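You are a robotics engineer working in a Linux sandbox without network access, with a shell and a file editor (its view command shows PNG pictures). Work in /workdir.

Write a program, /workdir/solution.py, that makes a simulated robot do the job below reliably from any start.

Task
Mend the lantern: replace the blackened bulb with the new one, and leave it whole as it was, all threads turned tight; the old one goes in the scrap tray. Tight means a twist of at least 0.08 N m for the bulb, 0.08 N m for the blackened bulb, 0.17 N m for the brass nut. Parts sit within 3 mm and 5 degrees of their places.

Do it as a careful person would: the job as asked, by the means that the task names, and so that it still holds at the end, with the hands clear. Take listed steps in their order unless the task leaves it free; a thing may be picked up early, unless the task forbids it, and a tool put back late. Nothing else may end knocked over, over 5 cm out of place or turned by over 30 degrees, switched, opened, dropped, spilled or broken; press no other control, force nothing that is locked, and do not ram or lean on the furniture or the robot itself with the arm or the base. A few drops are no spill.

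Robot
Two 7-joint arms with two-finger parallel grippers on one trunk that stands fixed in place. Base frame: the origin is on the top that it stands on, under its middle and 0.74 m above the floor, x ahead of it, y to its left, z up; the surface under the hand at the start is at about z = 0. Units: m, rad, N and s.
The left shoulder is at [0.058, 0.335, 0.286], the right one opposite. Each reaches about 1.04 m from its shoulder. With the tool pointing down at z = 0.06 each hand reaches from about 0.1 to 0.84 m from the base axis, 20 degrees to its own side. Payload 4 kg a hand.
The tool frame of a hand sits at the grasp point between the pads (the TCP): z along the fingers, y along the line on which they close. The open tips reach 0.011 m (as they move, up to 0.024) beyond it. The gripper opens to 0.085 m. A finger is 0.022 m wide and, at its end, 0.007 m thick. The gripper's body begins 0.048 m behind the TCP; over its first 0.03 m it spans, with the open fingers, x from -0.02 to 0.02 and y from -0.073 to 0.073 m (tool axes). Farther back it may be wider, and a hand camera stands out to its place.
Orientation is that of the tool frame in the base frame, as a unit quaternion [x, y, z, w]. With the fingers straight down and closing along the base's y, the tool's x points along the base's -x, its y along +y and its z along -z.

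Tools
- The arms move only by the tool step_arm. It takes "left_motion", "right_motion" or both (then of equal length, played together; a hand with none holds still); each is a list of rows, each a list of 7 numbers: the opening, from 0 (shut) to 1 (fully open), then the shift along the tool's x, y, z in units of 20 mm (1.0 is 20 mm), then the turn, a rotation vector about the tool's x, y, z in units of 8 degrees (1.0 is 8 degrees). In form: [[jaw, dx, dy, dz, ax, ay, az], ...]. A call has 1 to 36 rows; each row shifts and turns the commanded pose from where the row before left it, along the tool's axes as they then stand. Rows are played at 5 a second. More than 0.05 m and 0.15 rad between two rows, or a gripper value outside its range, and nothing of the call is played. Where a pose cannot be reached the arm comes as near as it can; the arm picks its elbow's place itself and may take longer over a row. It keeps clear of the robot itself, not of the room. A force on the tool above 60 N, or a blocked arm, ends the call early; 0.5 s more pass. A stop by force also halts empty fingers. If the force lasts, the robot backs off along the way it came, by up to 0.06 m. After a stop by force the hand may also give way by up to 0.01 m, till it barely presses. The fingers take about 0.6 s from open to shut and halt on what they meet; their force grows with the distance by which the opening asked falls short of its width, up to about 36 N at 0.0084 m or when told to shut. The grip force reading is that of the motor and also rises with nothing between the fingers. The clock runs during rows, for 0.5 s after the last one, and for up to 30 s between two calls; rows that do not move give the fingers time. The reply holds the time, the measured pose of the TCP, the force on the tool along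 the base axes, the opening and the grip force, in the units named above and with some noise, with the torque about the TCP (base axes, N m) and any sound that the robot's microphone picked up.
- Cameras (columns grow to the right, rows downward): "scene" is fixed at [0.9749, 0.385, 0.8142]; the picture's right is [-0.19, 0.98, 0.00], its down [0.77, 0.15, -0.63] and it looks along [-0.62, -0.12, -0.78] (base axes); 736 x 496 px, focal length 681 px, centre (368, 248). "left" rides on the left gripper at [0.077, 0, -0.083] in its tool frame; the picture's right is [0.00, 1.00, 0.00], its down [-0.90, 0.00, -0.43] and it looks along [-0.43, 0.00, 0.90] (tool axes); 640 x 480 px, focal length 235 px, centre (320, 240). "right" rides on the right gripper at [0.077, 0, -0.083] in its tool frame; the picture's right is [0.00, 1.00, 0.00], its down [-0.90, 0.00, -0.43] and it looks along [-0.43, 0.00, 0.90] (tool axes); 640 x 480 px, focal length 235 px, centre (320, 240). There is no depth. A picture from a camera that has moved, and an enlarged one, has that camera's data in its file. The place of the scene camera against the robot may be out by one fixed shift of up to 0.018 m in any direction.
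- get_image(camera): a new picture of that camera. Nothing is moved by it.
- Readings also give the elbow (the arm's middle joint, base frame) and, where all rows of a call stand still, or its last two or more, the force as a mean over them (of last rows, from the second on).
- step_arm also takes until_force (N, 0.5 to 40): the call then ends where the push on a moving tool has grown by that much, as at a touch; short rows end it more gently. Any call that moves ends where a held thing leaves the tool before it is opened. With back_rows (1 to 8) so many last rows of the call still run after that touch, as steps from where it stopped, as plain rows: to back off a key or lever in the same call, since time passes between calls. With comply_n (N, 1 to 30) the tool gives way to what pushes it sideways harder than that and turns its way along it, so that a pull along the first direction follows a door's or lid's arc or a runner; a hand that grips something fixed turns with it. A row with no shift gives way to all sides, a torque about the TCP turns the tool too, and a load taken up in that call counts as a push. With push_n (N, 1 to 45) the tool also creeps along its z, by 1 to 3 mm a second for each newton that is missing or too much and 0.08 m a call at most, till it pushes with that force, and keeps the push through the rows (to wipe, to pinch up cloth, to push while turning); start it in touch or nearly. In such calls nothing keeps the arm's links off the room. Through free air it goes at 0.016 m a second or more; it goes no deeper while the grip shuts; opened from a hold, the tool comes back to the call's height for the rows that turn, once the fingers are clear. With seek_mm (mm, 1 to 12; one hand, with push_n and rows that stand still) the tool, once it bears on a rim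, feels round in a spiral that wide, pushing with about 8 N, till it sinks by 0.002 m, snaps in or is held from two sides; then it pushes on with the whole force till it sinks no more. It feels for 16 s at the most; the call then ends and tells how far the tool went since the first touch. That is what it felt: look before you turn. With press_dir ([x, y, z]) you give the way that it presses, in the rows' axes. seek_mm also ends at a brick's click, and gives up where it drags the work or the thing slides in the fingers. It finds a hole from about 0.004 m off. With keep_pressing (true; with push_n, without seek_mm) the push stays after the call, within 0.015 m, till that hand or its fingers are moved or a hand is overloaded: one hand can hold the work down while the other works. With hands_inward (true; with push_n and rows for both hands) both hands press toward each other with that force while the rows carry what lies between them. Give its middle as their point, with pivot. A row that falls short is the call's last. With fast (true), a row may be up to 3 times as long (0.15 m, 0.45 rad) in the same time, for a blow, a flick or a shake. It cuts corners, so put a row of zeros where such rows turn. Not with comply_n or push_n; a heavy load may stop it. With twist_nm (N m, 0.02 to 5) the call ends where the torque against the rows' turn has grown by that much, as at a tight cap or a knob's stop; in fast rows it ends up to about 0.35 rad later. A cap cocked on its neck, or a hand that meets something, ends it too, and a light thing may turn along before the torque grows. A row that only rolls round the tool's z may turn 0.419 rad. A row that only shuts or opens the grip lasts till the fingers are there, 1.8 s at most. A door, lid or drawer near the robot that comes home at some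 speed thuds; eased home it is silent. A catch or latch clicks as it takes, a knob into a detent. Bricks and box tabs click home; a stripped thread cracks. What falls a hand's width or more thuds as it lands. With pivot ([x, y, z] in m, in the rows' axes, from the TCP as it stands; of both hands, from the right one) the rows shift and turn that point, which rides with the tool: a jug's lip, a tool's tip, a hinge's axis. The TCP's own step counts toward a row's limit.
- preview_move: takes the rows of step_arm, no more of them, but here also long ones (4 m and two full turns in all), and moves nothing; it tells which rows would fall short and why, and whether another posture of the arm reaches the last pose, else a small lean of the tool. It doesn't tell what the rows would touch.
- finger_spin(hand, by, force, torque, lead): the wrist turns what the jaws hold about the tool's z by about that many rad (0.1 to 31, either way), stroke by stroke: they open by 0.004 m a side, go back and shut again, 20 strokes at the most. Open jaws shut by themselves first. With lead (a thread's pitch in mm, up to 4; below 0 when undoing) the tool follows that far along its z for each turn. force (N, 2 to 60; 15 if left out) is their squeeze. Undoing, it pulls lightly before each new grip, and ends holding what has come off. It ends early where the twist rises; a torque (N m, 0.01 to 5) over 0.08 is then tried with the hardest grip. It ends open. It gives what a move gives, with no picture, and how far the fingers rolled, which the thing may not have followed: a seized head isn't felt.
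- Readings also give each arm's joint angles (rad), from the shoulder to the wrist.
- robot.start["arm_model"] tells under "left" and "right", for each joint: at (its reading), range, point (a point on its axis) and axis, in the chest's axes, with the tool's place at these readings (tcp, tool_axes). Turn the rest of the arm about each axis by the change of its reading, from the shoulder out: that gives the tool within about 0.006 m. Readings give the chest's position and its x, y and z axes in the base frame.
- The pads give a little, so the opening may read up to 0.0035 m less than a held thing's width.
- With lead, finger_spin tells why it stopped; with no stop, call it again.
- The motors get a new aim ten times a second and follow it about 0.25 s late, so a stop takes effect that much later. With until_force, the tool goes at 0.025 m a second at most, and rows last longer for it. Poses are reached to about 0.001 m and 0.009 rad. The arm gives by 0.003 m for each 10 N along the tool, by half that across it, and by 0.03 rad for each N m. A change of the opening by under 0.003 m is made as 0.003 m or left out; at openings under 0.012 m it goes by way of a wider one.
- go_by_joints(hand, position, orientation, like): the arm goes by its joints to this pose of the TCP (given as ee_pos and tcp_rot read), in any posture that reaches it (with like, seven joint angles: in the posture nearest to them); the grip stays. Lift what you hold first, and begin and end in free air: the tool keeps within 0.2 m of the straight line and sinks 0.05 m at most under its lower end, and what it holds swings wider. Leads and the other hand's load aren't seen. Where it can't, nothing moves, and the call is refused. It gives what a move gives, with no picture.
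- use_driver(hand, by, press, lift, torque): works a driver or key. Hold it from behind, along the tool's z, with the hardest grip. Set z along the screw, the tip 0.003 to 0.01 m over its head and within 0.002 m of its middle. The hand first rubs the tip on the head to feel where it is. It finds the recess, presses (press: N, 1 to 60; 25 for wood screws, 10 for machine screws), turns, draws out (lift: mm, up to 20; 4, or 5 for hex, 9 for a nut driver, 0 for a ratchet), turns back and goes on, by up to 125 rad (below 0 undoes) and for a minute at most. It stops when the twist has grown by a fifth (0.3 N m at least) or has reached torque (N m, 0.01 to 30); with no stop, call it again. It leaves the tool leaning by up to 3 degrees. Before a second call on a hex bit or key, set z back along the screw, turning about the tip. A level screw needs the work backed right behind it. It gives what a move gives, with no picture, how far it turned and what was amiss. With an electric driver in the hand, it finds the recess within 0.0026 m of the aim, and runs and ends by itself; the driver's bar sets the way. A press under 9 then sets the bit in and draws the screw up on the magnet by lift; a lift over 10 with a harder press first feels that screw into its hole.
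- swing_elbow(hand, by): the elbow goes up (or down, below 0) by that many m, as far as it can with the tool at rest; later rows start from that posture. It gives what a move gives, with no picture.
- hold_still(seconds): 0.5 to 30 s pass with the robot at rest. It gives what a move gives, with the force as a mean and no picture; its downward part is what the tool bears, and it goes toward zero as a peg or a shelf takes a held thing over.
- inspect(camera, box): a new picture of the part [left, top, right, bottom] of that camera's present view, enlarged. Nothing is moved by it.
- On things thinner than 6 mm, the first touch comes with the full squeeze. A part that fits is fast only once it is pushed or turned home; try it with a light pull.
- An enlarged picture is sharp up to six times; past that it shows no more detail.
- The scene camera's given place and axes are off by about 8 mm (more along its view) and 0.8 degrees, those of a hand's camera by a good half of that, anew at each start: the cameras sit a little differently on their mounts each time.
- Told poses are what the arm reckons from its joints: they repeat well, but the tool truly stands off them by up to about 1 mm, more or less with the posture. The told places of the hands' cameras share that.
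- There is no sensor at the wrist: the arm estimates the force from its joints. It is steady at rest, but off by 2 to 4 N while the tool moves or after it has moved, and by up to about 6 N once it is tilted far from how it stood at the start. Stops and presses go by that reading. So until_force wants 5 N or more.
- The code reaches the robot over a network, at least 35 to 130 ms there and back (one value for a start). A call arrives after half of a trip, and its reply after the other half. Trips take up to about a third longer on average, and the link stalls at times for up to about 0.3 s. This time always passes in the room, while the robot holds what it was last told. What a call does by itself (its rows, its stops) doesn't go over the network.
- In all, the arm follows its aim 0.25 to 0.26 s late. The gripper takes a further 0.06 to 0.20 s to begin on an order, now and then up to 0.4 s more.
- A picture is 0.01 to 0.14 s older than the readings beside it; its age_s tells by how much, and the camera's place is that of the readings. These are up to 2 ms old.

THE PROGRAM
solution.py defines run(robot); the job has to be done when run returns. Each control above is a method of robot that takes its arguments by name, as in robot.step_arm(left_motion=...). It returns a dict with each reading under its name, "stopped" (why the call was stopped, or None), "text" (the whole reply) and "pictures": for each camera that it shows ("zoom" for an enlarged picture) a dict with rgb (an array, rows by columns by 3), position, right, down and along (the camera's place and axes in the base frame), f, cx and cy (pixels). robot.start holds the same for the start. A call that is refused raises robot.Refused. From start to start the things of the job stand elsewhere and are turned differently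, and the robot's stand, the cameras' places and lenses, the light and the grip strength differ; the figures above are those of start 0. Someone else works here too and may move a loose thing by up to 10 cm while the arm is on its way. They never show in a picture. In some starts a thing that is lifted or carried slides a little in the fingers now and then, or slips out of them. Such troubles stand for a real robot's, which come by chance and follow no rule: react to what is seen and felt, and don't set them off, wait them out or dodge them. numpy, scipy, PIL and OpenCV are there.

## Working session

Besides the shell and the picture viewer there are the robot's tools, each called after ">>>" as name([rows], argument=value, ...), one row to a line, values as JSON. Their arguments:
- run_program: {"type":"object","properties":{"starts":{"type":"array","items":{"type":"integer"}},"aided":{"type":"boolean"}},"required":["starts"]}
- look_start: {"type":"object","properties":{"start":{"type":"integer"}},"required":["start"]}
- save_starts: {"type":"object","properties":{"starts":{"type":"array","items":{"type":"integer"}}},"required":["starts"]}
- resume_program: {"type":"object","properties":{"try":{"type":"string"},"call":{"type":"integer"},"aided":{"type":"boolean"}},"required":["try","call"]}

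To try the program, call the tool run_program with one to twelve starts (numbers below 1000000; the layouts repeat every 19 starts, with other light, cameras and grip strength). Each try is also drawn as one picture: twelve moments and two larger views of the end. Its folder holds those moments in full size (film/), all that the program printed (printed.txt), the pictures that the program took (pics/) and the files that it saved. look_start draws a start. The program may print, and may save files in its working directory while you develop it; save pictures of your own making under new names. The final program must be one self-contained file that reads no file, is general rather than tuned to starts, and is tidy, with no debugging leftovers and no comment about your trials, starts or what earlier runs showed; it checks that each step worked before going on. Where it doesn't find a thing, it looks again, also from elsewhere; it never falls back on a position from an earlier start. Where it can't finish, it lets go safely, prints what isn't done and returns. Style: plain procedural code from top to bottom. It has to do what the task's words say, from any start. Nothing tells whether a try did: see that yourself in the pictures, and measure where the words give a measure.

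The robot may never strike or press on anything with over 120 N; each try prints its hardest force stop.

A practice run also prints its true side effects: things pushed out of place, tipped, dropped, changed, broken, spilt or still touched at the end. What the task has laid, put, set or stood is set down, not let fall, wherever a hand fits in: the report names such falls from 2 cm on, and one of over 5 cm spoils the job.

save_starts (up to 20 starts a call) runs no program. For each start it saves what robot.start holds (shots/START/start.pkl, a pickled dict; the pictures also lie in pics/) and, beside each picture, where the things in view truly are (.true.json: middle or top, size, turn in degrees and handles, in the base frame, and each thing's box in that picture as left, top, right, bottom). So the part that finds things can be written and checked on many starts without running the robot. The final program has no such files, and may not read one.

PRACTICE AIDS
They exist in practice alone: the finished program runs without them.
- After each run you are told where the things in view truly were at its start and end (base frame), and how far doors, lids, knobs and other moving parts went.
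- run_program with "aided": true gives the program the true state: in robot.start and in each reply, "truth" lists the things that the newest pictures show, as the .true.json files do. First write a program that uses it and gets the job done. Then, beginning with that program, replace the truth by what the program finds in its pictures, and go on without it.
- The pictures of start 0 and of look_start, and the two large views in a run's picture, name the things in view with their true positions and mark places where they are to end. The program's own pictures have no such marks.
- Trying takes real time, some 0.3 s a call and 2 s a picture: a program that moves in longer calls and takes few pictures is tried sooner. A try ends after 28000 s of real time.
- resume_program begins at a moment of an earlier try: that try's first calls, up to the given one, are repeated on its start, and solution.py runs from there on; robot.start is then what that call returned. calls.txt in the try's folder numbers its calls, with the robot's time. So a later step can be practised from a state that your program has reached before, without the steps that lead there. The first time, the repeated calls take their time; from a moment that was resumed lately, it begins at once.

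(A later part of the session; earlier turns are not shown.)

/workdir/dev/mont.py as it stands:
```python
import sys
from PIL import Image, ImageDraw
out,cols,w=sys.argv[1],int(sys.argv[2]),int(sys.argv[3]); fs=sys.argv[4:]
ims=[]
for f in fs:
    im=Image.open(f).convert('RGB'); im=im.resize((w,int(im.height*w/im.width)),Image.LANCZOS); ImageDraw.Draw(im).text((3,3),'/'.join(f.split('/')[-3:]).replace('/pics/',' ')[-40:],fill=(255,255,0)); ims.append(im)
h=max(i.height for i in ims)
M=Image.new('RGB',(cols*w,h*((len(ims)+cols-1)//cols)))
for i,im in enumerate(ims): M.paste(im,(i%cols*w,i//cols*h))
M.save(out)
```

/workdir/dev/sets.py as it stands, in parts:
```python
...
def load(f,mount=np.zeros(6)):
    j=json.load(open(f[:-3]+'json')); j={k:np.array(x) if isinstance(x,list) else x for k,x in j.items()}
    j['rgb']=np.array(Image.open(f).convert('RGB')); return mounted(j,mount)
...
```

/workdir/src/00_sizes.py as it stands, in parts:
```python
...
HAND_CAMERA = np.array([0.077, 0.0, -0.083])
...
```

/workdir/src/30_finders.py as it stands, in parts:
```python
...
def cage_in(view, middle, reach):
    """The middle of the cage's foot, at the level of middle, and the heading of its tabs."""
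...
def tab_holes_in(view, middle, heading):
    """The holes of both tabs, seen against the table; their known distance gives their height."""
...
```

>>> run_program(starts=[197,198,199,200,201,202,203,204,205,206,207,209])

```text
start 197: the program ran to its end; ended at 1279 s after 563 calls; force stops 0; side effects: none; picture: runs/052_start197/film.png
truly, at the start (base frame, m): glass globe middle [0.247, -0.389, 0.103], turned -45.0 degrees; wire cage middle [0.247, -0.389, 0.12], turned -45.0 degrees; bulb middle [0.229, -0.595, 0.016], turned 74.0 degrees; brass nut middle [0.201, -0.342, 0.067], turned -45.0 degrees; brass nut middle [0.294, -0.436, 0.067], turned -45.0 degrees; blackened bulb middle [0.247, -0.389, 0.098], turned -45.0 degrees; scrap tray top [0.523, -0.555, 0.004], turned 142.0 degrees; leaflet middle [0.477, -0.215, 0.133], turned -53.0 degrees; scrap tray middle [0.523, -0.555, 0.015], turned -38.0 degrees; bulb block middle [0.392, -0.625, 0.012], turned -27.0 degrees
truly, at the end (base frame, m): glass globe middle [0.246, -0.388, 0.103], turned -46.0 degrees; wire cage middle [0.247, -0.388, 0.12], turned -45.0 degrees; bulb middle [0.247, -0.389, 0.098], turned -89.0 degrees; brass nut middle [0.201, -0.342, 0.067], turned -79.0 degrees; brass nut middle [0.294, -0.436, 0.067], turned 36.0 degrees; blackened bulb middle [0.517, -0.54, 0.02], turned -74.0 degrees; scrap tray top [0.523, -0.555, 0.004], turned 142.0 degrees; leaflet middle [0.477, -0.215, 0.133], turned -53.0 degrees; bulb block middle [0.392, -0.625, 0.012], turned -27.0 degrees; scrap tray middle [0.523, -0.555, 0.015], turned -38.0 degrees
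The lantern is mended.

start 198: the program ran to its end; ended at 1308 s after 596 calls; force stops 0; side effects: none; picture: runs/052_start198/film.png
truly, at the start (base frame, m): glass globe middle [0.247, -0.389, 0.103], turned -45.0 degrees; wire cage middle [0.247, -0.389, 0.12], turned -45.0 degrees; bulb middle [0.276, -0.586, 0.016], turned 62.0 degrees; brass nut middle [0.201, -0.342, 0.067], turned -45.0 degrees; brass nut middle [0.294, -0.436, 0.067], turned -45.0 degrees; blackened bulb middle [0.247, -0.389, 0.098], turned -45.0 degrees; scrap tray top [0.521, -0.461, 0.004], turned 111.0 degrees; leaflet middle [0.38, -0.1, 0.133], turned -50.0 degrees; scrap tray middle [0.521, -0.461, 0.015], turned -69.0 degrees; bulb block middle [0.342, -0.681, 0.012], turned -43.0 degrees
truly, at the end (base frame, m): glass globe middle [0.248, -0.389, 0.103], turned -45.0 degrees; wire cage middle [0.248, -0.389, 0.12], turned -45.0 degrees; bulb middle [0.247, -0.389, 0.098], turned -81.0 degrees; brass nut middle [0.201, -0.342, 0.067], turned 40.0 degrees; brass nut middle [0.294, -0.436, 0.067], turned 29.0 degrees; blackened bulb middle [0.516, -0.462, 0.021], turned 118.0 degrees; scrap tray top [0.521, -0.461, 0.004], turned 111.0 degrees; leaflet middle [0.38, -0.1, 0.133], turned -50.0 degrees; scrap tray middle [0.521, -0.461, 0.015], turned -69.0 degrees; bulb block middle [0.342, -0.681, 0.012], turned -43.0 degrees
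Trying again: the new bulb has to be laid where it is easier to take.
The lantern is mended.

start 199: the program ran to its end; ended at 1286 s after 587 calls; force stops 0; side effects: none; picture: runs/052_start199/film.png
truly, at the start (base frame, m): glass globe middle [0.247, -0.389, 0.103], turned -45.0 degrees; wire cage middle [0.247, -0.389, 0.12], turned -45.0 degrees; bulb middle [0.21, -0.576, 0.016], turned -37.0 degrees; brass nut middle [0.201, -0.342, 0.067], turned -45.0 degrees; brass nut middle [0.294, -0.436, 0.067], turned -45.0 degrees; blackened bulb middle [0.247, -0.389, 0.098], turned -45.0 degrees; scrap tray top [0.517, -0.557, 0.004], turned 155.0 degrees; scrap tray middle [0.517, -0.557, 0.015], turned -25.0 degrees; bulb block middle [0.405, -0.649, 0.012], turned -48.0 degrees; leaflet middle [0.394, -0.202, 0.133], turned -48.0 degrees
truly, at the end (base frame, m): glass globe middle [0.247, -0.39, 0.103], turned -45.0 degrees; wire cage middle [0.247, -0.389, 0.12], turned -45.0 degrees; bulb middle [0.247, -0.389, 0.098], turned -32.0 degrees; brass nut middle [0.201, -0.342, 0.067], turned 171.0 degrees; brass nut middle [0.294, -0.436, 0.067], turned 84.0 degrees; blackened bulb middle [0.515, -0.551, 0.021], turned 99.0 degrees; scrap tray top [0.517, -0.557, 0.004], turned 155.0 degrees; bulb block middle [0.405, -0.649, 0.012], turned -48.0 degrees; leaflet middle [0.394, -0.202, 0.133], turned -48.0 degrees; scrap tray middle [0.517, -0.557, 0.015], turned -25.0 degrees
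Trying again: the new bulb has to be laid where it is easier to take.
The lantern is mended.

start 200: the program ran to its end; ended at 1263 s after 589 calls; force stops 0; side effects: none; picture: runs/052_start200/film.png
truly, at the start (base frame, m): glass globe middle [0.247, -0.389, 0.103], turned -45.0 degrees; wire cage middle [0.247, -0.389, 0.12], turned -45.0 degrees; bulb middle [0.209, -0.601, 0.016], turned -66.0 degrees; brass nut middle [0.201, -0.342, 0.067], turned -45.0 degrees; brass nut middle [0.294, -0.436, 0.067], turned -45.0 degrees; blackened bulb middle [0.247, -0.389, 0.098], turned -45.0 degrees; scrap tray top [0.512, -0.569, 0.004], turned 140.0 degrees; scrap tray middle [0.512, -0.569, 0.015], turned -40.0 degrees; leaflet middle [0.508, -0.195, 0.133], turned -33.0 degrees; bulb block middle [0.381, -0.65, 0.012], turned -32.0 degrees
truly, at the end (base frame, m): glass globe middle [0.248, -0.39, 0.103], turned -45.0 degrees; wire cage middle [0.248, -0.39, 0.12], turned -45.0 degrees; bulb middle [0.247, -0.389, 0.098], turned -77.0 degrees; brass nut middle [0.201, -0.342, 0.067], turned 162.0 degrees; brass nut middle [0.294, -0.436, 0.067], turned 126.0 degrees; blackened bulb middle [0.515, -0.569, 0.021], turned -62.0 degrees; scrap tray top [0.512, -0.569, 0.004], turned 140.0 degrees; leaflet middle [0.508, -0.195, 0.133], turned -33.0 degrees; scrap tray middle [0.512, -0.569, 0.015], turned -40.0 degrees; bulb block middle [0.381, -0.65, 0.012], turned -32.0 degrees
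The lantern is mended.

start 201: the program ran to its end; ended at 1268 s after 579 calls; force stops 0; side effects: none; picture: runs/052_start201/film.png
truly, at the start (base frame, m): glass globe middle [0.247, -0.389, 0.103], turned -45.0 degrees; wire cage middle [0.247, -0.389, 0.12], turned -45.0 degrees; bulb middle [0.423, -0.732, 0.016], turned -70.0 degrees; brass nut middle [0.201, -0.342, 0.067], turned -45.0 degrees; brass nut middle [0.294, -0.436, 0.067], turned -45.0 degrees; blackened bulb middle [0.247, -0.389, 0.098], turned -45.0 degrees; scrap tray top [0.459, -0.515, 0.004], turned 136.0 degrees; scrap tray middle [0.459, -0.515, 0.015], turned -44.0 degrees; bulb block middle [0.319, -0.621, 0.012], turned -23.0 degrees; leaflet middle [0.47, -0.226, 0.133], turned -39.0 degrees
truly, at the end (base frame, m): glass globe middle [0.247, -0.389, 0.103], turned -45.0 degrees; wire cage middle [0.247, -0.388, 0.12], turned -45.0 degrees; bulb middle [0.247, -0.389, 0.098], turned -110.0 degrees; brass nut middle [0.201, -0.342, 0.067], turned 175.0 degrees; brass nut middle [0.294, -0.436, 0.067], turned 79.0 degrees; blackened bulb middle [0.446, -0.502, 0.02], turned -58.0 degrees; scrap tray top [0.459, -0.515, 0.004], turned 136.0 degrees; scrap tray middle [0.459, -0.515, 0.015], turned -44.0 degrees; bulb block middle [0.319, -0.621, 0.012], turned -23.0 degrees; leaflet middle [0.47, -0.226, 0.133], turned -39.0 degrees
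The lantern is mended.

start 202: the program ran to its end; ended at 1266 s after 576 calls; force stops 0; side effects: none; picture: runs/052_start202/film.png
truly, at the start (base frame, m): glass globe middle [0.247, -0.389, 0.103], turned -45.0 degrees; wire cage middle [0.247, -0.389, 0.12], turned -45.0 degrees; bulb middle [0.242, -0.6, 0.016], turned -94.0 degrees; brass nut middle [0.201, -0.342, 0.067], turned -45.0 degrees; brass nut middle [0.294, -0.436, 0.067], turned -45.0 degrees; blackened bulb middle [0.247, -0.389, 0.098], turned -45.0 degrees; scrap tray top [0.467, -0.507, 0.004], turned 150.0 degrees; leaflet middle [0.45, -0.158, 0.133], turned -53.0 degrees; scrap tray middle [0.467, -0.507, 0.015], turned -30.0 degrees; bulb block middle [0.328, -0.665, 0.012], turned -84.0 degrees
truly, at the end (base frame, m): glass globe middle [0.248, -0.389, 0.103], turned -46.0 degrees; wire cage middle [0.247, -0.389, 0.12], turned -45.0 degrees; bulb middle [0.247, -0.389, 0.098], turned -47.0 degrees; brass nut middle [0.201, -0.342, 0.067], turned 76.0 degrees; brass nut middle [0.294, -0.436, 0.067], turned -43.0 degrees; blackened bulb middle [0.458, -0.521, 0.02], turned 76.0 degrees; scrap tray top [0.467, -0.507, 0.004], turned 150.0 degrees; bulb block middle [0.328, -0.665, 0.012], turned -84.0 degrees; scrap tray middle [0.467, -0.507, 0.015], turned -30.0 degrees; leaflet middle [0.45, -0.158, 0.133], turned -53.0 degrees
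The lantern is mended.

start 203: the program ran to its end; ended at 1297 s after 615 calls; force stops 0; side effects: none; picture: runs/052_start203/film.png
truly, at the start (base frame, m): glass globe middle [0.247, -0.389, 0.103], turned -45.0 degrees; wire cage middle [0.247, -0.389, 0.12], turned -45.0 degrees; bulb middle [0.291, -0.592, 0.016], turned -20.0 degrees; brass nut middle [0.201, -0.342, 0.067], turned -45.0 degrees; brass nut middle [0.294, -0.436, 0.067], turned -45.0 degrees; blackened bulb middle [0.247, -0.389, 0.098], turned -45.0 degrees; scrap tray top [0.469, -0.53, 0.004], turned -72.0 degrees; scrap tray middle [0.469, -0.53, 0.015], turned 108.0 degrees; leaflet middle [0.547, -0.232, 0.133], turned -37.0 degrees; bulb block middle [0.367, -0.638, 0.012], turned -58.0 degrees
truly, at the end (base frame, m): glass globe middle [0.247, -0.389, 0.103], turned -46.0 degrees; wire cage middle [0.246, -0.389, 0.12], turned -45.0 degrees; bulb middle [0.247, -0.389, 0.098], turned -68.0 degrees; brass nut middle [0.201, -0.342, 0.067], turned 112.0 degrees; brass nut middle [0.294, -0.436, 0.067], turned 31.0 degrees; blackened bulb middle [0.475, -0.543, 0.02], turned 94.0 degrees; scrap tray top [0.469, -0.53, 0.004], turned -72.0 degrees; scrap tray middle [0.469, -0.53, 0.015], turned 108.0 degrees; leaflet middle [0.547, -0.232, 0.133], turned -37.0 degrees; bulb block middle [0.367, -0.638, 0.012], turned -58.0 degrees
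Trying again: the new bulb has to be laid where it is easier to take.
The lantern is mended.

start 204: the program ran to its end; ended at 1255 s after 560 calls; force stops 0; side effects: none; picture: runs/052_start204/film.png
truly, at the start (base frame, m): glass globe middle [0.247, -0.389, 0.103], turned -45.0 degrees; wire cage middle [0.247, -0.389, 0.12], turned -45.0 degrees; bulb middle [0.377, -0.521, 0.016], turned 101.0 degrees; brass nut middle [0.201, -0.342, 0.067], turned -45.0 degrees; brass nut middle [0.294, -0.436, 0.067], turned -45.0 degrees; blackened bulb middle [0.247, -0.389, 0.098], turned -45.0 degrees; scrap tray top [0.542, -0.496, 0.004], turned 131.0 degrees; bulb block middle [0.308, -0.631, 0.012], turned -55.0 degrees; scrap tray middle [0.542, -0.496, 0.015], turned -49.0 degrees; leaflet middle [0.389, -0.169, 0.133], turned -29.0 degrees
truly, at the end (base frame, m): glass globe middle [0.248, -0.389, 0.103], turned -51.0 degrees; wire cage middle [0.247, -0.388, 0.12], turned -45.0 degrees; bulb middle [0.247, -0.389, 0.098], turned -104.0 degrees; brass nut middle [0.201, -0.342, 0.067], turned 44.0 degrees; brass nut middle [0.294, -0.436, 0.067], turned -14.0 degrees; blackened bulb middle [0.549, -0.49, 0.021], turned -46.0 degrees; scrap tray top [0.542, -0.496, 0.004], turned 131.0 degrees; bulb block middle [0.308, -0.631, 0.012], turned -55.0 degrees; leaflet middle [0.389, -0.169, 0.133], turned -29.0 degrees; scrap tray middle [0.542, -0.496, 0.015], turned -49.0 degrees
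The lantern is mended.

start 205: the program ran to its end; ended at 1285 s after 588 calls; force stops 0; side effects: none; picture: runs/052_start205/film.png
truly, at the start (base frame, m): glass globe middle [0.247, -0.389, 0.103], turned -45.0 degrees; wire cage middle [0.247, -0.389, 0.12], turned -45.0 degrees; bulb middle [0.203, -0.575, 0.016], turned -179.0 degrees; brass nut middle [0.201, -0.342, 0.067], turned -45.0 degrees; brass nut middle [0.294, -0.436, 0.067], turned -45.0 degrees; blackened bulb middle [0.247, -0.389, 0.098], turned -45.0 degrees; scrap tray top [0.443, -0.472, 0.004], turned 134.0 degrees; scrap tray middle [0.443, -0.472, 0.015], turned -46.0 degrees; leaflet middle [0.487, -0.21, 0.133], turned -54.0 degrees; bulb block middle [0.399, -0.633, 0.012], turned -55.0 degrees
truly, at the end (base frame, m): glass globe middle [0.248, -0.389, 0.103], turned -46.0 degrees; wire cage middle [0.248, -0.389, 0.12], turned -45.0 degrees; bulb middle [0.247, -0.389, 0.098], turned -68.0 degrees; brass nut middle [0.201, -0.342, 0.067], turned 120.0 degrees; brass nut middle [0.294, -0.436, 0.067], turned -38.0 degrees; blackened bulb middle [0.438, -0.475, 0.021], turned 133.0 degrees; scrap tray top [0.443, -0.472, 0.004], turned 134.0 degrees; scrap tray middle [0.443, -0.472, 0.015], turned -46.0 degrees; leaflet middle [0.487, -0.21, 0.133], turned -54.0 degrees; bulb block middle [0.399, -0.633, 0.012], turned -55.0 degrees
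The lantern is mended.

start 206: the program ran to its end; ended at 1250 s after 577 calls; force stops 0; side effects: none; picture: runs/052_start206/film.png
truly, at the start (base frame, m): glass globe middle [0.247, -0.389, 0.103], turned -45.0 degrees; wire cage middle [0.247, -0.389, 0.12], turned -45.0 degrees; bulb middle [0.26, -0.656, 0.016], turned -124.0 degrees; brass nut middle [0.201, -0.342, 0.067], turned -45.0 degrees; brass nut middle [0.294, -0.436, 0.067], turned -45.0 degrees; blackened bulb middle [0.247, -0.389, 0.098], turned -45.0 degrees; scrap tray top [0.538, -0.536, 0.004], turned 126.0 degrees; leaflet middle [0.374, -0.194, 0.133], turned -34.0 degrees; bulb block middle [0.364, -0.611, 0.012], turned -54.0 degrees; scrap tray middle [0.538, -0.536, 0.015], turned -54.0 degrees
truly, at the end (base frame, m): glass globe middle [0.248, -0.389, 0.103], turned -45.0 degrees; wire cage middle [0.248, -0.389, 0.12], turned -45.0 degrees; bulb middle [0.247, -0.389, 0.098], turned -146.0 degrees; brass nut middle [0.201, -0.342, 0.067], turned 31.0 degrees; brass nut middle [0.294, -0.436, 0.067], turned -39.0 degrees; blackened bulb middle [0.524, -0.529, 0.021], turned -55.0 degrees; scrap tray top [0.538, -0.536, 0.004], turned 126.0 degrees; leaflet middle [0.374, -0.194, 0.133], turned -34.0 degrees; bulb block middle [0.364, -0.611, 0.012], turned -54.0 degrees; scrap tray middle [0.538, -0.536, 0.015], turned -54.0 degrees
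Trying again: the new bulb has been moved.
The lantern is mended.

start 207: the program ran to its end; ended at 1054 s after 506 calls; force stops 0; side effects: none; picture: runs/052_start207/film.png
truly, at the start (base frame, m): glass globe middle [0.247, -0.389, 0.103], turned -45.0 degrees; wire cage middle [0.247, -0.389, 0.12], turned -45.0 degrees; bulb middle [0.26, -0.567, 0.016], turned -107.0 degrees; brass nut middle [0.201, -0.342, 0.067], turned -45.0 degrees; brass nut middle [0.294, -0.436, 0.067], turned -45.0 degrees; blackened bulb middle [0.247, -0.389, 0.098], turned -45.0 degrees; scrap tray top [0.535, -0.459, 0.004], turned 136.0 degrees; leaflet middle [0.384, -0.144, 0.133], turned -55.0 degrees; bulb block middle [0.452, -0.574, 0.012], turned -46.0 degrees; scrap tray middle [0.535, -0.459, 0.015], turned -44.0 degrees
truly, at the end (base frame, m): glass globe middle [0.247, -0.389, 0.103], turned -48.0 degrees; wire cage middle [0.311, -0.539, 0.042], turned -85.0 degrees; bulb middle [0.247, -0.389, 0.098], turned -78.0 degrees; brass nut middle [0.239, -0.316, 0.064], turned 178.0 degrees; brass nut middle [0.256, -0.463, 0.064], turned 155.0 degrees; blackened bulb middle [0.54, -0.469, 0.021], turned -153.0 degrees; scrap tray top [0.535, -0.459, 0.004], turned 136.0 degrees; bulb block middle [0.452, -0.574, 0.012], turned -46.0 degrees; leaflet middle [0.384, -0.144, 0.133], turned -55.0 degrees; scrap tray middle [0.535, -0.459, 0.015], turned -44.0 degrees
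Trying again: the right hand lost what it held.
Stopped: the right hand finds no clear way. Not done: putting back the cage, screwing the far nut tight, screwing the near nut tight.

start 209: the program ran to its end; ended at 1289 s after 594 calls; force stops 0; side effects: none; picture: runs/052_start209/film.png
truly, at the start (base frame, m): glass globe middle [0.389, 0.248, 0.103], turned 45.0 degrees; wire cage middle [0.389, 0.248, 0.12], turned 45.0 degrees; bulb middle [0.488, 0.386, 0.016], turned 7.0 degrees; brass nut middle [0.342, 0.201, 0.067], turned 45.0 degrees; brass nut middle [0.436, 0.294, 0.067], turned 45.0 degrees; blackened bulb middle [0.389, 0.248, 0.098], turned 45.0 degrees; scrap tray top [0.567, 0.527, 0.004], turned -126.0 degrees; leaflet middle [0.277, 0.534, 0.133], turned 40.0 degrees; scrap tray middle [0.567, 0.527, 0.015], turned 54.0 degrees; bulb block middle [0.565, 0.313, 0.012], turned 70.0 degrees
truly, at the end (base frame, m): glass globe middle [0.389, 0.248, 0.103], turned 44.0 degrees; wire cage middle [0.388, 0.248, 0.12], turned -135.0 degrees; bulb middle [0.389, 0.248, 0.098], turned -59.0 degrees; brass nut middle [0.342, 0.201, 0.067], turned -176.0 degrees; brass nut middle [0.436, 0.294, 0.067], turned 107.0 degrees; blackened bulb middle [0.563, 0.519, 0.021], turned -15.0 degrees; scrap tray top [0.567, 0.527, 0.004], turned -126.0 degrees; leaflet middle [0.277, 0.534, 0.133], turned 40.0 degrees; scrap tray middle [0.567, 0.527, 0.015], turned 54.0 degrees
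The lantern is mended.
```

View /workdir/runs/052_start207/film.png

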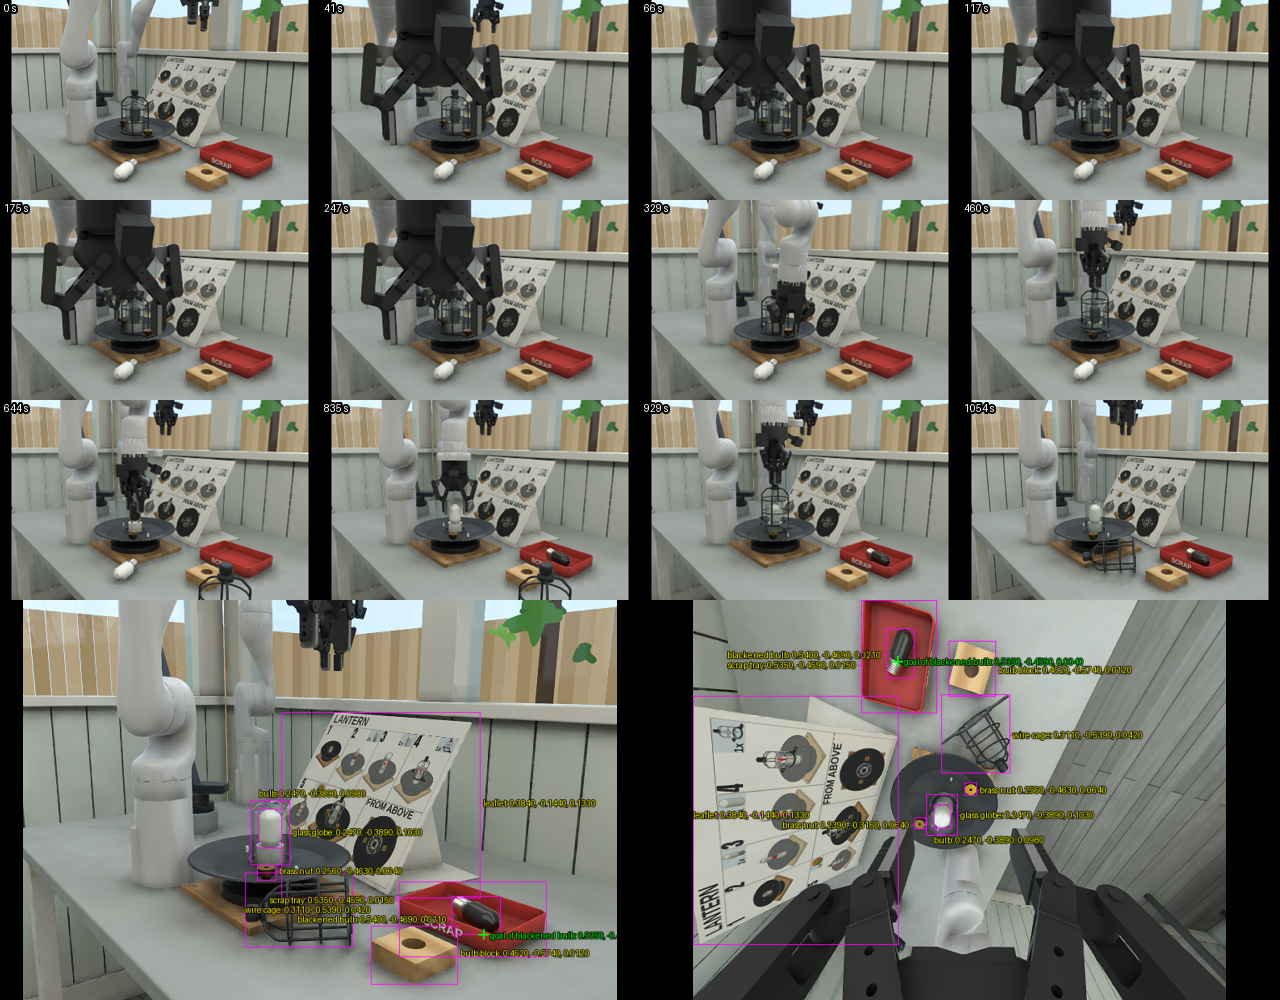

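```bash
cd /workdir && cat runs/052_start207/printed.txt && tail -130 runs/052_start207/calls.txt | cut -c1-150 | awk 'NR%1==0' | grep -v preview | tail -70; ls runs/052_start207/pics | tail -30
```

```text
Trying again: the right hand lost what it held.
Stopped: the right hand finds no clear way. Not done: putting back the cage, screwing the far nut tight, screwing the near nut tight.
424 955.2 s step_arm
425 956.0 s step_arm
426 958.4 s step_arm
427 959.6 s step_arm
428 960.4 s step_arm
429 961.2 s step_arm
430 962.0 s step_arm
431 964.7 s step_arm
432 966.1 s step_arm
433 966.9 s step_arm
434 969.2 s step_arm
435 970.5 s step_arm
436 971.3 s step_arm
437 972.1 s step_arm
438 972.9 s step_arm
439 975.4 s step_arm
440 976.6 s step_arm
441 977.4 s step_arm
442 978.2 s step_arm
443 979.0 s step_arm
444 981.5 s step_arm
445 982.7 s step_arm
446 983.8 s step_arm
447 984.6 s step_arm
448 985.4 s step_arm
449 987.9 s step_arm
450 989.1 s step_arm
451 990.0 s step_arm
452 990.8 s step_arm
453 991.6 s step_arm
454 994.0 s step_arm
455 995.3 s step_arm
456 996.1 s step_arm
457 998.5 s step_arm
458 1000.3 s step_arm
459 1002.2 s step_arm
461 1003.1 s step_arm
462 1006.9 s step_arm
463 1007.0 s inspect
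465 1009.7 s step_arm
466 1010.9 s step_arm
467 1011.9 s step_arm
468 1013.5 s hold_still
470 1016.6 s step_arm
471 1016.7 s inspect
472 1017.6 s step_arm
474 1020.0 s step_arm
475 1020.8 s step_arm
476 1020.9 s inspect
478 1023.0 s step_arm
479 1024.8 s step_arm
480 1024.9 s inspect
482 1027.5 s step_arm
483 1028.4 s step_arm
484 1028.5 s inspect
486 1029.8 s step_arm
487 1031.6 s step_arm
488 1031.7 s inspect
490 1034.7 s step_arm
491 1034.8 s inspect
493 1038.7 s step_arm
494 1038.8 s get_image
496 1040.9 s step_arm
497 1041.0 s get_image
499 1042.4 s step_arm
500 1042.5 s get_image
502 1043.8 s step_arm
503 1043.9 s get_image
504 1051.2 s step_arm
506 1053.5 s step_arm
410_zoom.json
410_zoom.png
431_zoom.json
431_zoom.png
436_zoom.json
436_zoom.png
445_zoom.json
445_zoom.png
514_zoom.json
514_zoom.png
522_zoom.json
522_zoom.png
527_zoom.json
527_zoom.png
531_zoom.json
531_zoom.png
535_zoom.json
535_zoom.png
540_zoom.json
540_zoom.png
543_zoom.json
543_zoom.png
546_right.json
546_right.png
549_right.json
549_right.png
552_right.json
552_right.png
555_right.json
555_right.png
```

```bash
cd /workdir && cat runs/052_start207/pics/514_zoom.json; echo; sed -n 1,40p dev/sets.py; python3 dev/mont.py /tmp/m.png 3 520 runs/052_start207/pics/{445_zoom,514_zoom,531_zoom,546_right,549_right,552_right}.png
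```

```text
{"position": [0.5215, -0.816, 0.255], "right": [-0.7266, -0.6871, -0.0056], "down": [-0.6203, 0.6525, 0.4353], "along": [-0.2954, 0.3197, -0.9003], "f": 592.6, "cx": 311.2, "cy": 346.1, "age_s": 0.045}
import sys; sys.path.insert(0,'/workdir')
import pickle,glob,json,os,numpy as np,cv2
from PIL import Image
from solution import *
np.set_printoptions(precision=4,suppress=True,linewidth=200)
def load(f,mount=np.zeros(6)):
    j=json.load(open(f[:-3]+'json')); j={k:np.array(x) if isinstance(x,list) else x for k,x in j.items()}
    j['rgb']=np.array(Image.open(f).convert('RGB')); return mounted(j,mount)
def draw(view,P,col,im=None):
    im=view['rgb'].copy() if im is None else im
    for q in project(view,P):
        if abs(q).max()<3000: cv2.circle(im,(int(q[0]),int(q[1])),1,col,-1)
    return im
def true_of(start,name):
    for f in glob.glob('/workdir/shots/%d/pics/*.true.json'%(start%19)):
        for t in json.load(open(f))['things']:
            if t['name']==name and 'centre' in t: return t
def num(f): return int(os.path.basename(f).split('_')[0])
def starts():
    seen={}
    for f in sorted(glob.glob('/workdir/runs/*/pics/000_scene.png'))+sorted(glob.glob('/workdir/shots/*/pics/000_scene.png')):
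        d=f.split('/')[3]; seen.setdefault(int(d.split('start')[-1]),os.path.dirname(f))
    return sorted(seen.items())
def surveys():
    seen={}
    for d in sorted(glob.glob('/workdir/runs/*')):
        st=sorted(glob.glob(d+'/state_*take_off_nut.pkl'))
        if not st or not os.path.exists(d+'/state_000_prepare.pkl'): continue
        S=pickle.load(open(st[0],'rb')); h=S['main']
        pics=sorted(glob.glob(d+'/pics/*.png'),key=num); kinds=[os.path.basename(p)[:-4].split('_')[1] for p in pics]
        z=[i for i,k in enumerate(kinds) if k=='zoom']
        if not z: continue
        i=z[0]
        while i<len(kinds) and not (kinds[i]==h and kinds[i+1]==h and kinds[i+2]==h): i+=1
        j=i
        while kinds[j]==h: j+=1
        seen[int(d.split('start')[-1])]=(d,S,pics[i:j])
    return sorted(seen.items())
```

View /tmp/m.png

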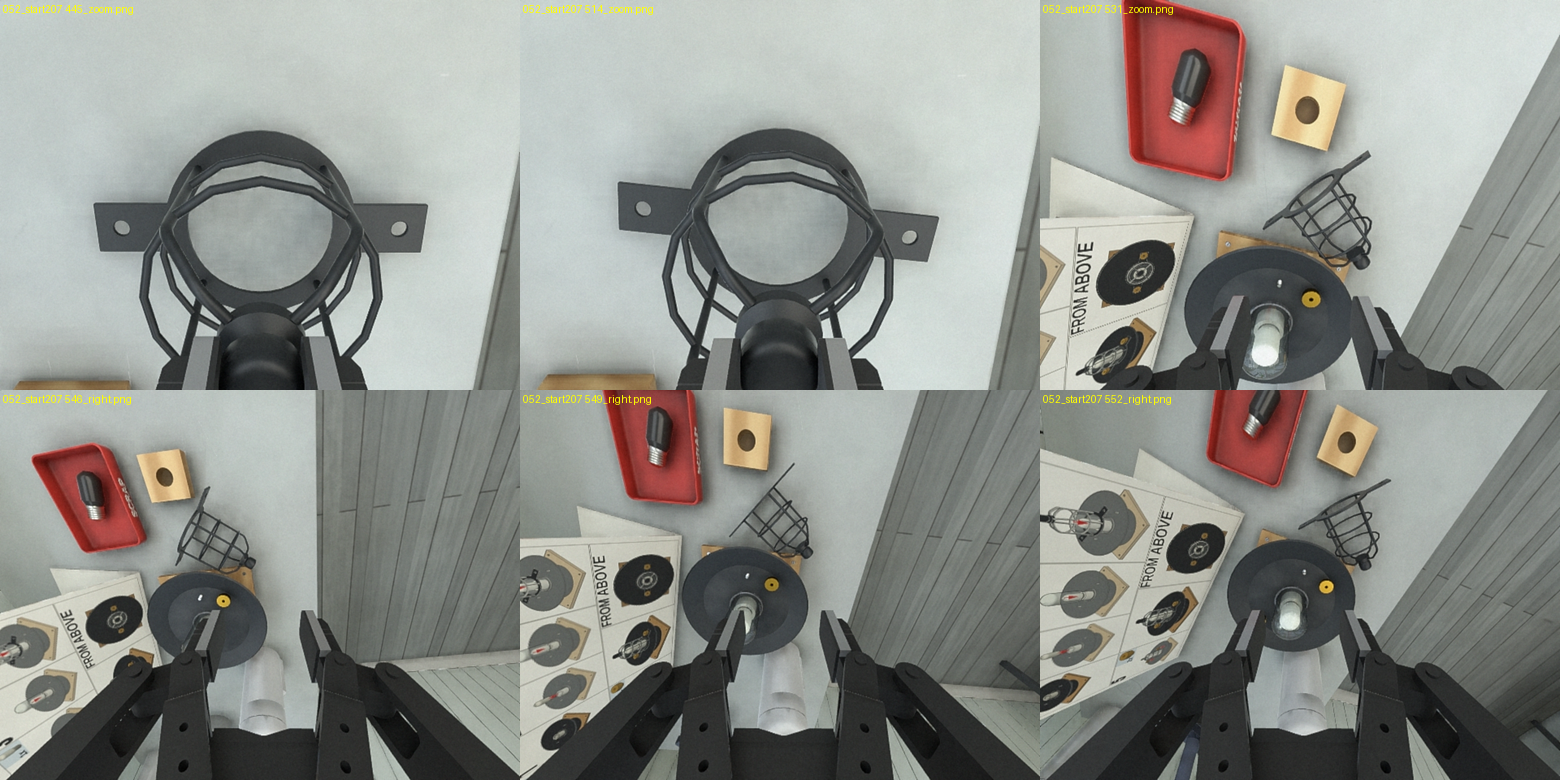

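```bash
cd /workdir && python3 - <<'E'
import sys; sys.path.insert(0,'dev')
from sets import *
for n in (445,514):
    v=load(f'runs/052_start207/pics/{n}_zoom.png')
    # tool frame from the camera
    C=np.column_stack([[0,1,0],[-0.9,0,-0.43],[-0.43,0,0.9]]).astype(float); C/=np.linalg.norm(C,axis=0)
    R=v['axes']@C.T; p=v['place']-R@HAND_CAMERA
    g=p+0.1355*R[:,2]
    f=cage_in(v,g,0.015); h=tab_holes_in(v,*f)
    print(n,v['f'],p,R.T@(np.mean(h,0)-p))
E
python3 - <<'E'
import glob,re,numpy as np
# per grip on the cage: how its middle moves along the tool's z
rows=[]
for f in sorted(glob.glob('/workdir/runs/0[45]*/log.txt')):
    seq=None
    for l in open(f):
        if 'grip_cover' in l and ('w22.' in l or 'w21.' in l): seq=[]
        if seq is None: continue
        m=re.search(r'\{cage [^}]*hand\[([^\]]*)\]',l)
        if m: seq.append((float(m.group(1).split()[-1]),l.split()[1].split('<')[0]))
        if 'left the tool' in l or 'let_go' in l:
            if len(seq)>1:
                z=np.array([s[0] for s in seq]); d=np.diff(z)
                rows.append((f.split('/')[3],z[0],z.max(),[(round(x,1),seq[i+1][1]) for i,x in enumerate(d) if x>1.4],'LOST' if 'left the tool' in l else ''))
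            seq=None
print(len(rows))
for r in rows:
    if r[3] or r[4]: print(r)
E
grep -h "left the tool" runs/0*/log.txt | cut -c1-75 | awk '{print $2}' | sort | uniq -c | sort -rn
```

```text
445 592.6 [ 0.467  -0.76    0.1641] [-0.      0.0027  0.1351]
514 592.6 [ 0.4687 -0.7595  0.1724] [0.0005 0.0026 0.144 ]
81
('044_start161', np.float64(65.9), np.float64(71.4), [(np.float64(5.1), 'try_travel')], '')
('045_start161', np.float64(66.1), np.float64(72.4), [(np.float64(5.9), 'try_travel')], '')
('046_start166', np.float64(73.6), np.float64(74.0), [], 'LOST')
('046_start171', np.float64(73.7), np.float64(76.9), [(np.float64(2.6), 'try_travel')], '')
('050_start179', np.float64(74.4), np.float64(79.2), [(np.float64(2.9), 'try_travel'), (np.float64(1.5), 'feel_down')], '')
('050_start180', np.float64(73.3), np.float64(79.6), [(np.float64(6.4), 'try_travel')], '')
('050_start186', np.float64(72.8), np.float64(76.4), [(np.float64(3.6), 'lower_into')], '')
('051_start179', np.float64(73.2), np.float64(79.2), [(np.float64(5.3), 'try_travel')], '')
('051_start184', np.float64(73.0), np.float64(76.7), [(np.float64(2.6), 'try_travel')], '')
('051_start186', np.float64(73.4), np.float64(78.6), [(np.float64(3.5), 'try_travel'), (np.float64(2.4), 'feel_down')], '')
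('051_start188', np.float64(72.9), np.float64(89.7), [(np.float64(16.6), 'set_opening')], '')
      5 try_travel<travel_to_any<put_back_cage
      4 r
      3 carry_nut<start_nut<put_back_nut
      2 set_aside<take_off_cage
      2 l
      2 in
      1 try_travel<travel_to_any<set_aside
      1 take_off_nut
      1 take_off_cage
      1 stroke_nut<undo_nut<take_off_nut
      1 set_opening<grip<grip_cover
      1 set_aside<take_off_globe
      1 set_aside<lift_cage<take_off_cage
      1 lift_off_table<stand_new_bulb<fit_new_bulb
      1 land<lower_into<start_nut
      1 carry_nut<park_nut<take_off_nut
      1 carry_nut<park_nut<start_nut
```

```bash
cd /workdir && python3 - <<'E'
import glob,re,numpy as np
rows=[]
for f in sorted(glob.glob('/workdir/runs/0*/log.txt')):
    seq=None; step=''
    for l in open(f):
        if l.startswith('##'): step=l.split()[1]
        if 'grip_cover' in l and re.search(r' w2[12]\.',l): seq=[]
        if seq is None: continue
        m=re.search(r'^(\d+) (\S+) ([lr]) t(\d+) \S+ \S+ \S+ y(-?\d+) l(\d+) .* w([\d.]+)/.*\{cage \[[^\]]*\] y(-?\d+) t(\d+) hand\[([^\]]*)\]',l)
        if m and 'let_go' not in l:
            tw=(int(m.group(8))-int(m.group(5))-90+90)%180-90
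            seq.append((tw,float(m.group(10).split()[-1]),float(m.group(7)),m.group(2).split('<')[0],int(m.group(5)),int(m.group(4))))
        if 'left the tool' in l or 'let_go' in l:
            if len(seq)>2: rows.append((f.split('/')[3],step,seq,'LOST' if 'left the tool' in l else ''))
            seq=None
print(len(rows))
import collections
for step in ('take_off_cage','put_back_cage'):
    R=[r for r in rows if r[1]==step]
    print(step,len(R),sorted(collections.Counter(r[2][-1][0]-r[2][0][0] for r in R if not r[3]).items()))
for r in rows:
    s=r[2]
    if abs(s[-1][0]-s[0][0])>=3:
        i=int(np.argmax(np.abs(np.diff([x[0] for x in s]))))
        print(r[0],r[1][:4],'tw',s[0][0],'->',s[-1][0],'z',s[0][1],'->',s[-1][1],'w',s[0][2],'->',s[-1][2],'at',i+1,s[i+1][3],'wrist turn',(s[i+1][4]-s[i][4]+180)%360-180,r[3])
E
grep -B14 -A3 "set_opening<let_go<leave" runs/051_start188/log.txt | awk '/cage/' | tail -22 | cut -c1-210
```

```text
198
take_off_cage 100 [(-4, 1), (-3, 2), (-1, 9), (0, 74), (1, 14)]
put_back_cage 96 [(-6, 1), (-5, 4), (-4, 1), (-3, 1), (-2, 1), (-1, 9), (0, 57), (1, 10), (4, 3), (5, 3), (6, 1), (7, 1), (8, 4)]
031_start81 put_ tw 0 -> -3 z 72.8 -> 70.6 w 22.1 -> 21.6 at 5 lower_into wrist turn 0 
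031_start85 take tw -1 -> -5 z 73.7 -> 78.7 w 22.1 -> 21.1 at 4 try_travel wrist turn -92 
031_start88 take tw 0 -> -3 z 73.1 -> 80.0 w 21.9 -> 21.3 at 3 try_travel wrist turn -89 
031_start88 put_ tw -1 -> -5 z 72.7 -> 70.6 w 21.9 -> 21.6 at 1 try_travel wrist turn 0 
032_start98 put_ tw 0 -> -6 z 73.0 -> 81.7 w 22.0 -> 20.8 at 2 try_travel wrist turn 91 
034_start121 put_ tw 1 -> 9 z 72.7 -> 71.6 w 22.1 -> 21.6 at 3 try_travel wrist turn 0 
034_start122 put_ tw -1 -> -6 z 72.8 -> 80.3 w 22.0 -> 21.2 at 3 try_travel wrist turn 83 
038_start161 put_ tw 1 -> 5 z 72.4 -> 71.3 w 21.8 -> 21.5 at 3 try_travel wrist turn 0 
045_start161 tip tw -4 -> 4 z 66.1 -> 50.4 w 21.8 -> 21.5 at 2 try_travel wrist turn -27 
046_start164 take tw 0 -> -3 z 72.0 -> 72.0 w 22.0 -> 22.0 at 3 try_travel wrist turn -88 
046_start164 put_ tw 0 -> -5 z 72.0 -> 71.5 w 22.0 -> 21.5 at 4 lower_into wrist turn 0 
050_start179 put_ tw 0 -> -5 z 74.4 -> 78.7 w 21.9 -> 21.3 at 36 feel_down wrist turn 0 
050_start179 put_ tw 0 -> -5 z 72.7 -> 71.5 w 21.9 -> 21.6 at 2 try_travel wrist turn 88 
050_start186 put_ tw 1 -> 6 z 72.9 -> 70.7 w 22.1 -> 21.6 at 3 try_travel wrist turn 77 
050_start186 put_ tw 1 -> 6 z 72.8 -> 75.2 w 22.1 -> 21.6 at 4 lower_into wrist turn 0 
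050_start186 put_ tw 1 -> 5 z 72.9 -> 70.4 w 22.1 -> 21.6 at 13 feel_down wrist turn 0 
050_start186 put_ tw 1 -> 6 z 72.3 -> 71.1 w 22.1 -> 21.6 at 3 try_travel wrist turn 72 
050_start186 put_ tw 1 -> 5 z 73.1 -> 74.8 w 22.1 -> 21.6 at 3 try_travel wrist turn 71 
050_start186 put_ tw 1 -> 8 z 72.5 -> 71.5 w 22.1 -> 21.6 at 3 try_travel wrist turn 0 
050_start186 put_ tw 1 -> 9 z 72.4 -> 72.0 w 22.1 -> 21.6 at 2 try_travel wrist turn 70 
051_start176 put_ tw 0 -> 8 z 72.0 -> 70.8 w 22.1 -> 21.6 at 7 move_exactly wrist turn 0 
051_start179 put_ tw 0 -> 8 z 72.2 -> 71.1 w 21.9 -> 21.6 at 5 lower_into wrist turn 0 
051_start186 put_ tw 2 -> 8 z 73.4 -> 78.0 w 22.1 -> 21.3 at 2 try_travel wrist turn 76 
209 set_opening<lift_cage<take_off_cage r t459 245.9 -387.7 201.1 y-135 l0 F[-1 -1 -1] M0.03 w26.0/0 e8
210 lift_cage<take_off_cage r t460 247.0 -387.7 192.7 y-135 l0 F[ 0 -2  0] M0.08 w26.0/0 e6
212 lift_off_lantern<set_aside<lift_cage r t463 247.0 -388.1 210.9 y-135 l0 F[ 0  0 -1] M-0.03 w22.0/39 e9 {cage [ 247 -389  138] y-45 t0 hand[-0.7  0.4 72.9]}
213 lift_off_lantern<set_aside<lift_cage r t465 247.0 -388.5 307.0 y-135 l0 F[-1 -1 -4] M-0.02 w22.0/39 e17 {cage [ 247 -389  235] y-45 t0 hand[-0.5  0.3 72. ]}
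215 try_travel<travel_to_any<set_aside r t466 246.6 -388.2 322.3 y-135 l0 F[-1  0 -3] M-0.18 w22.0/39 e19 q[-1.1 -0.3 -0.5  2.  -0.2  1.4  1.4] {cage [ 247 -389  250] y-45 t0 hand[-0.4  0.8 72.3]}
216 try_travel<travel_to_any<set_aside r t470 462.1 -753.4 171.4 y134 l0 F[ 0  3 -2] M0.03 w22.0/39 e-16 q[-1.   0.8 -0.3  1.2  0.3  1.2 -0.2] {cage [ 462 -753   99] y-136 t0 hand[-0.4 -0.3 72.4]}
217 feel_down<set_aside<lift_cage r t472 462.3 -752.9 153.1 y134 l0 F[-1 -1 -2] M0.14 w22.0/38 e-16 !row 11 (right hand): force {cage [ 462 -753   80] y-136 t0 hand[-0.1 -0.  73.1]}
218 set_opening<let_go<leave r t474 462.0 -752.7 153.8 y134 l0 F[-1 -1  0] M0.10 w49.6/0 e-16 {cage [ 474 -745   64] y-139 t0 hand[  2.8 -14.4  89.7]}
219 leave<set_aside<lift_cage r t474 462.1 -753.0 203.9 y134 l0 F[ 1 -1 -1] M0.02 w49.6/0 e-15
## put_back_cage at call 383 t895
405 lift_off_table<seat_cage<put_back_cage r t914 472.2 -743.6 165.5 y131 l0 F[ 0  0 -4] M-0.13 w22.0/38 e10 {cage [ 474 -745   93] y-139 t0 hand[ 2.2  0.1 72.5]}
  = cage_in_hand ([0.0012 0.0004 0.1353], -0.00327)
408 try_travel<travel_to_any<seat_cage r t915 472.1 -743.4 172.6 y131 l0 F[-1 -1 -4] M-0.25 w22.0/39 e10 q[-0.7  0.8  0.3  1.2 -0.2  1.2  0.1] {cage [ 474 -745  100] y-139 t0 hand[ 2.4  0.1 72.6]}
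409 try_travel<travel_to_any<seat_cage r t919 245.8 -388.7 322.7 y-135 l0 F[ 2  0 -2] M-0.05 w22.0/39 e-0 q[-0.3 -0.3 -0.   2.  -0.   1.4  1.1] {cage [ 248 -388  250] y-45 t0 hand[ 2.1  1.4 72.7]}
410 try_travel<travel_to_any<seat_cage r t920 245.5 -389.2 316.9 y-135 l0 F[ 1 -1  0] M-0.10 w22.0/39 e-0 q[-0.3 -0.3 -0.   2.1 -0.   1.4  1.1] {cage [ 248 -389  244] y-45 t1 hand[ 1.8  1.6 72.9]}
411 lower_into<seat_cage<put_back_cage r t924 245.0 -389.2 216.2 y-135 l0 F[ 1 -2  1] M0.05 w22.0/39 e-1 {cage [ 248 -389  143] y-45 t1 hand[ 2.1  1.9 73.2]}
412 land<lower_into<seat_cage r t925 245.0 -389.3 216.5 y-135 l0 F[ 1 -2  1] M0.06 w22.0/38 e-1 {cage [ 248 -389  144] y-45 t1 hand[ 2.2  1.7 72.5]}
413 move_exactly<land<lower_into r t926 245.2 -388.3 215.0 y-135 l0 F[ 0 -3  1] M-0.01 w22.0/38 e-1 {cage [ 247 -388  142] y-45 t1 hand[ 1.9  1.2 73. ]}
414 move_exactly<land<lower_into r t927 245.3 -389.7 215.6 y-135 l0 F[ 0 -1 -3] M0.03 w22.0/38 e-1 {cage [ 248 -389  143] y-45 t1 hand[ 2.2  1.2 72.6]}
415 move_exactly<land<lower_into r t927 245.0 -388.3 216.4 y-135 l0 F[ 1 -1 -2] M-0.11 w22.0/39 e-1 {cage [ 248 -388  144] y-45 t1 hand[ 2.1  1.7 72.4]}
416 feel_down<land<lower_into r t931 245.6 -388.9 192.5 y-135 l0 F[ 0 -1 -1] M0.01 w22.0/39 e-1 !row 15 (right hand): force {cage [ 248 -388  120] y-45 t0 hand[ 2.3  0.9 72.5]}
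418 leave<put_back_cage r t933 244.9 -388.3 243.0 y-135 l0 F[ 1 -1 -1] M-0.06 w49.6/0 e-1
```

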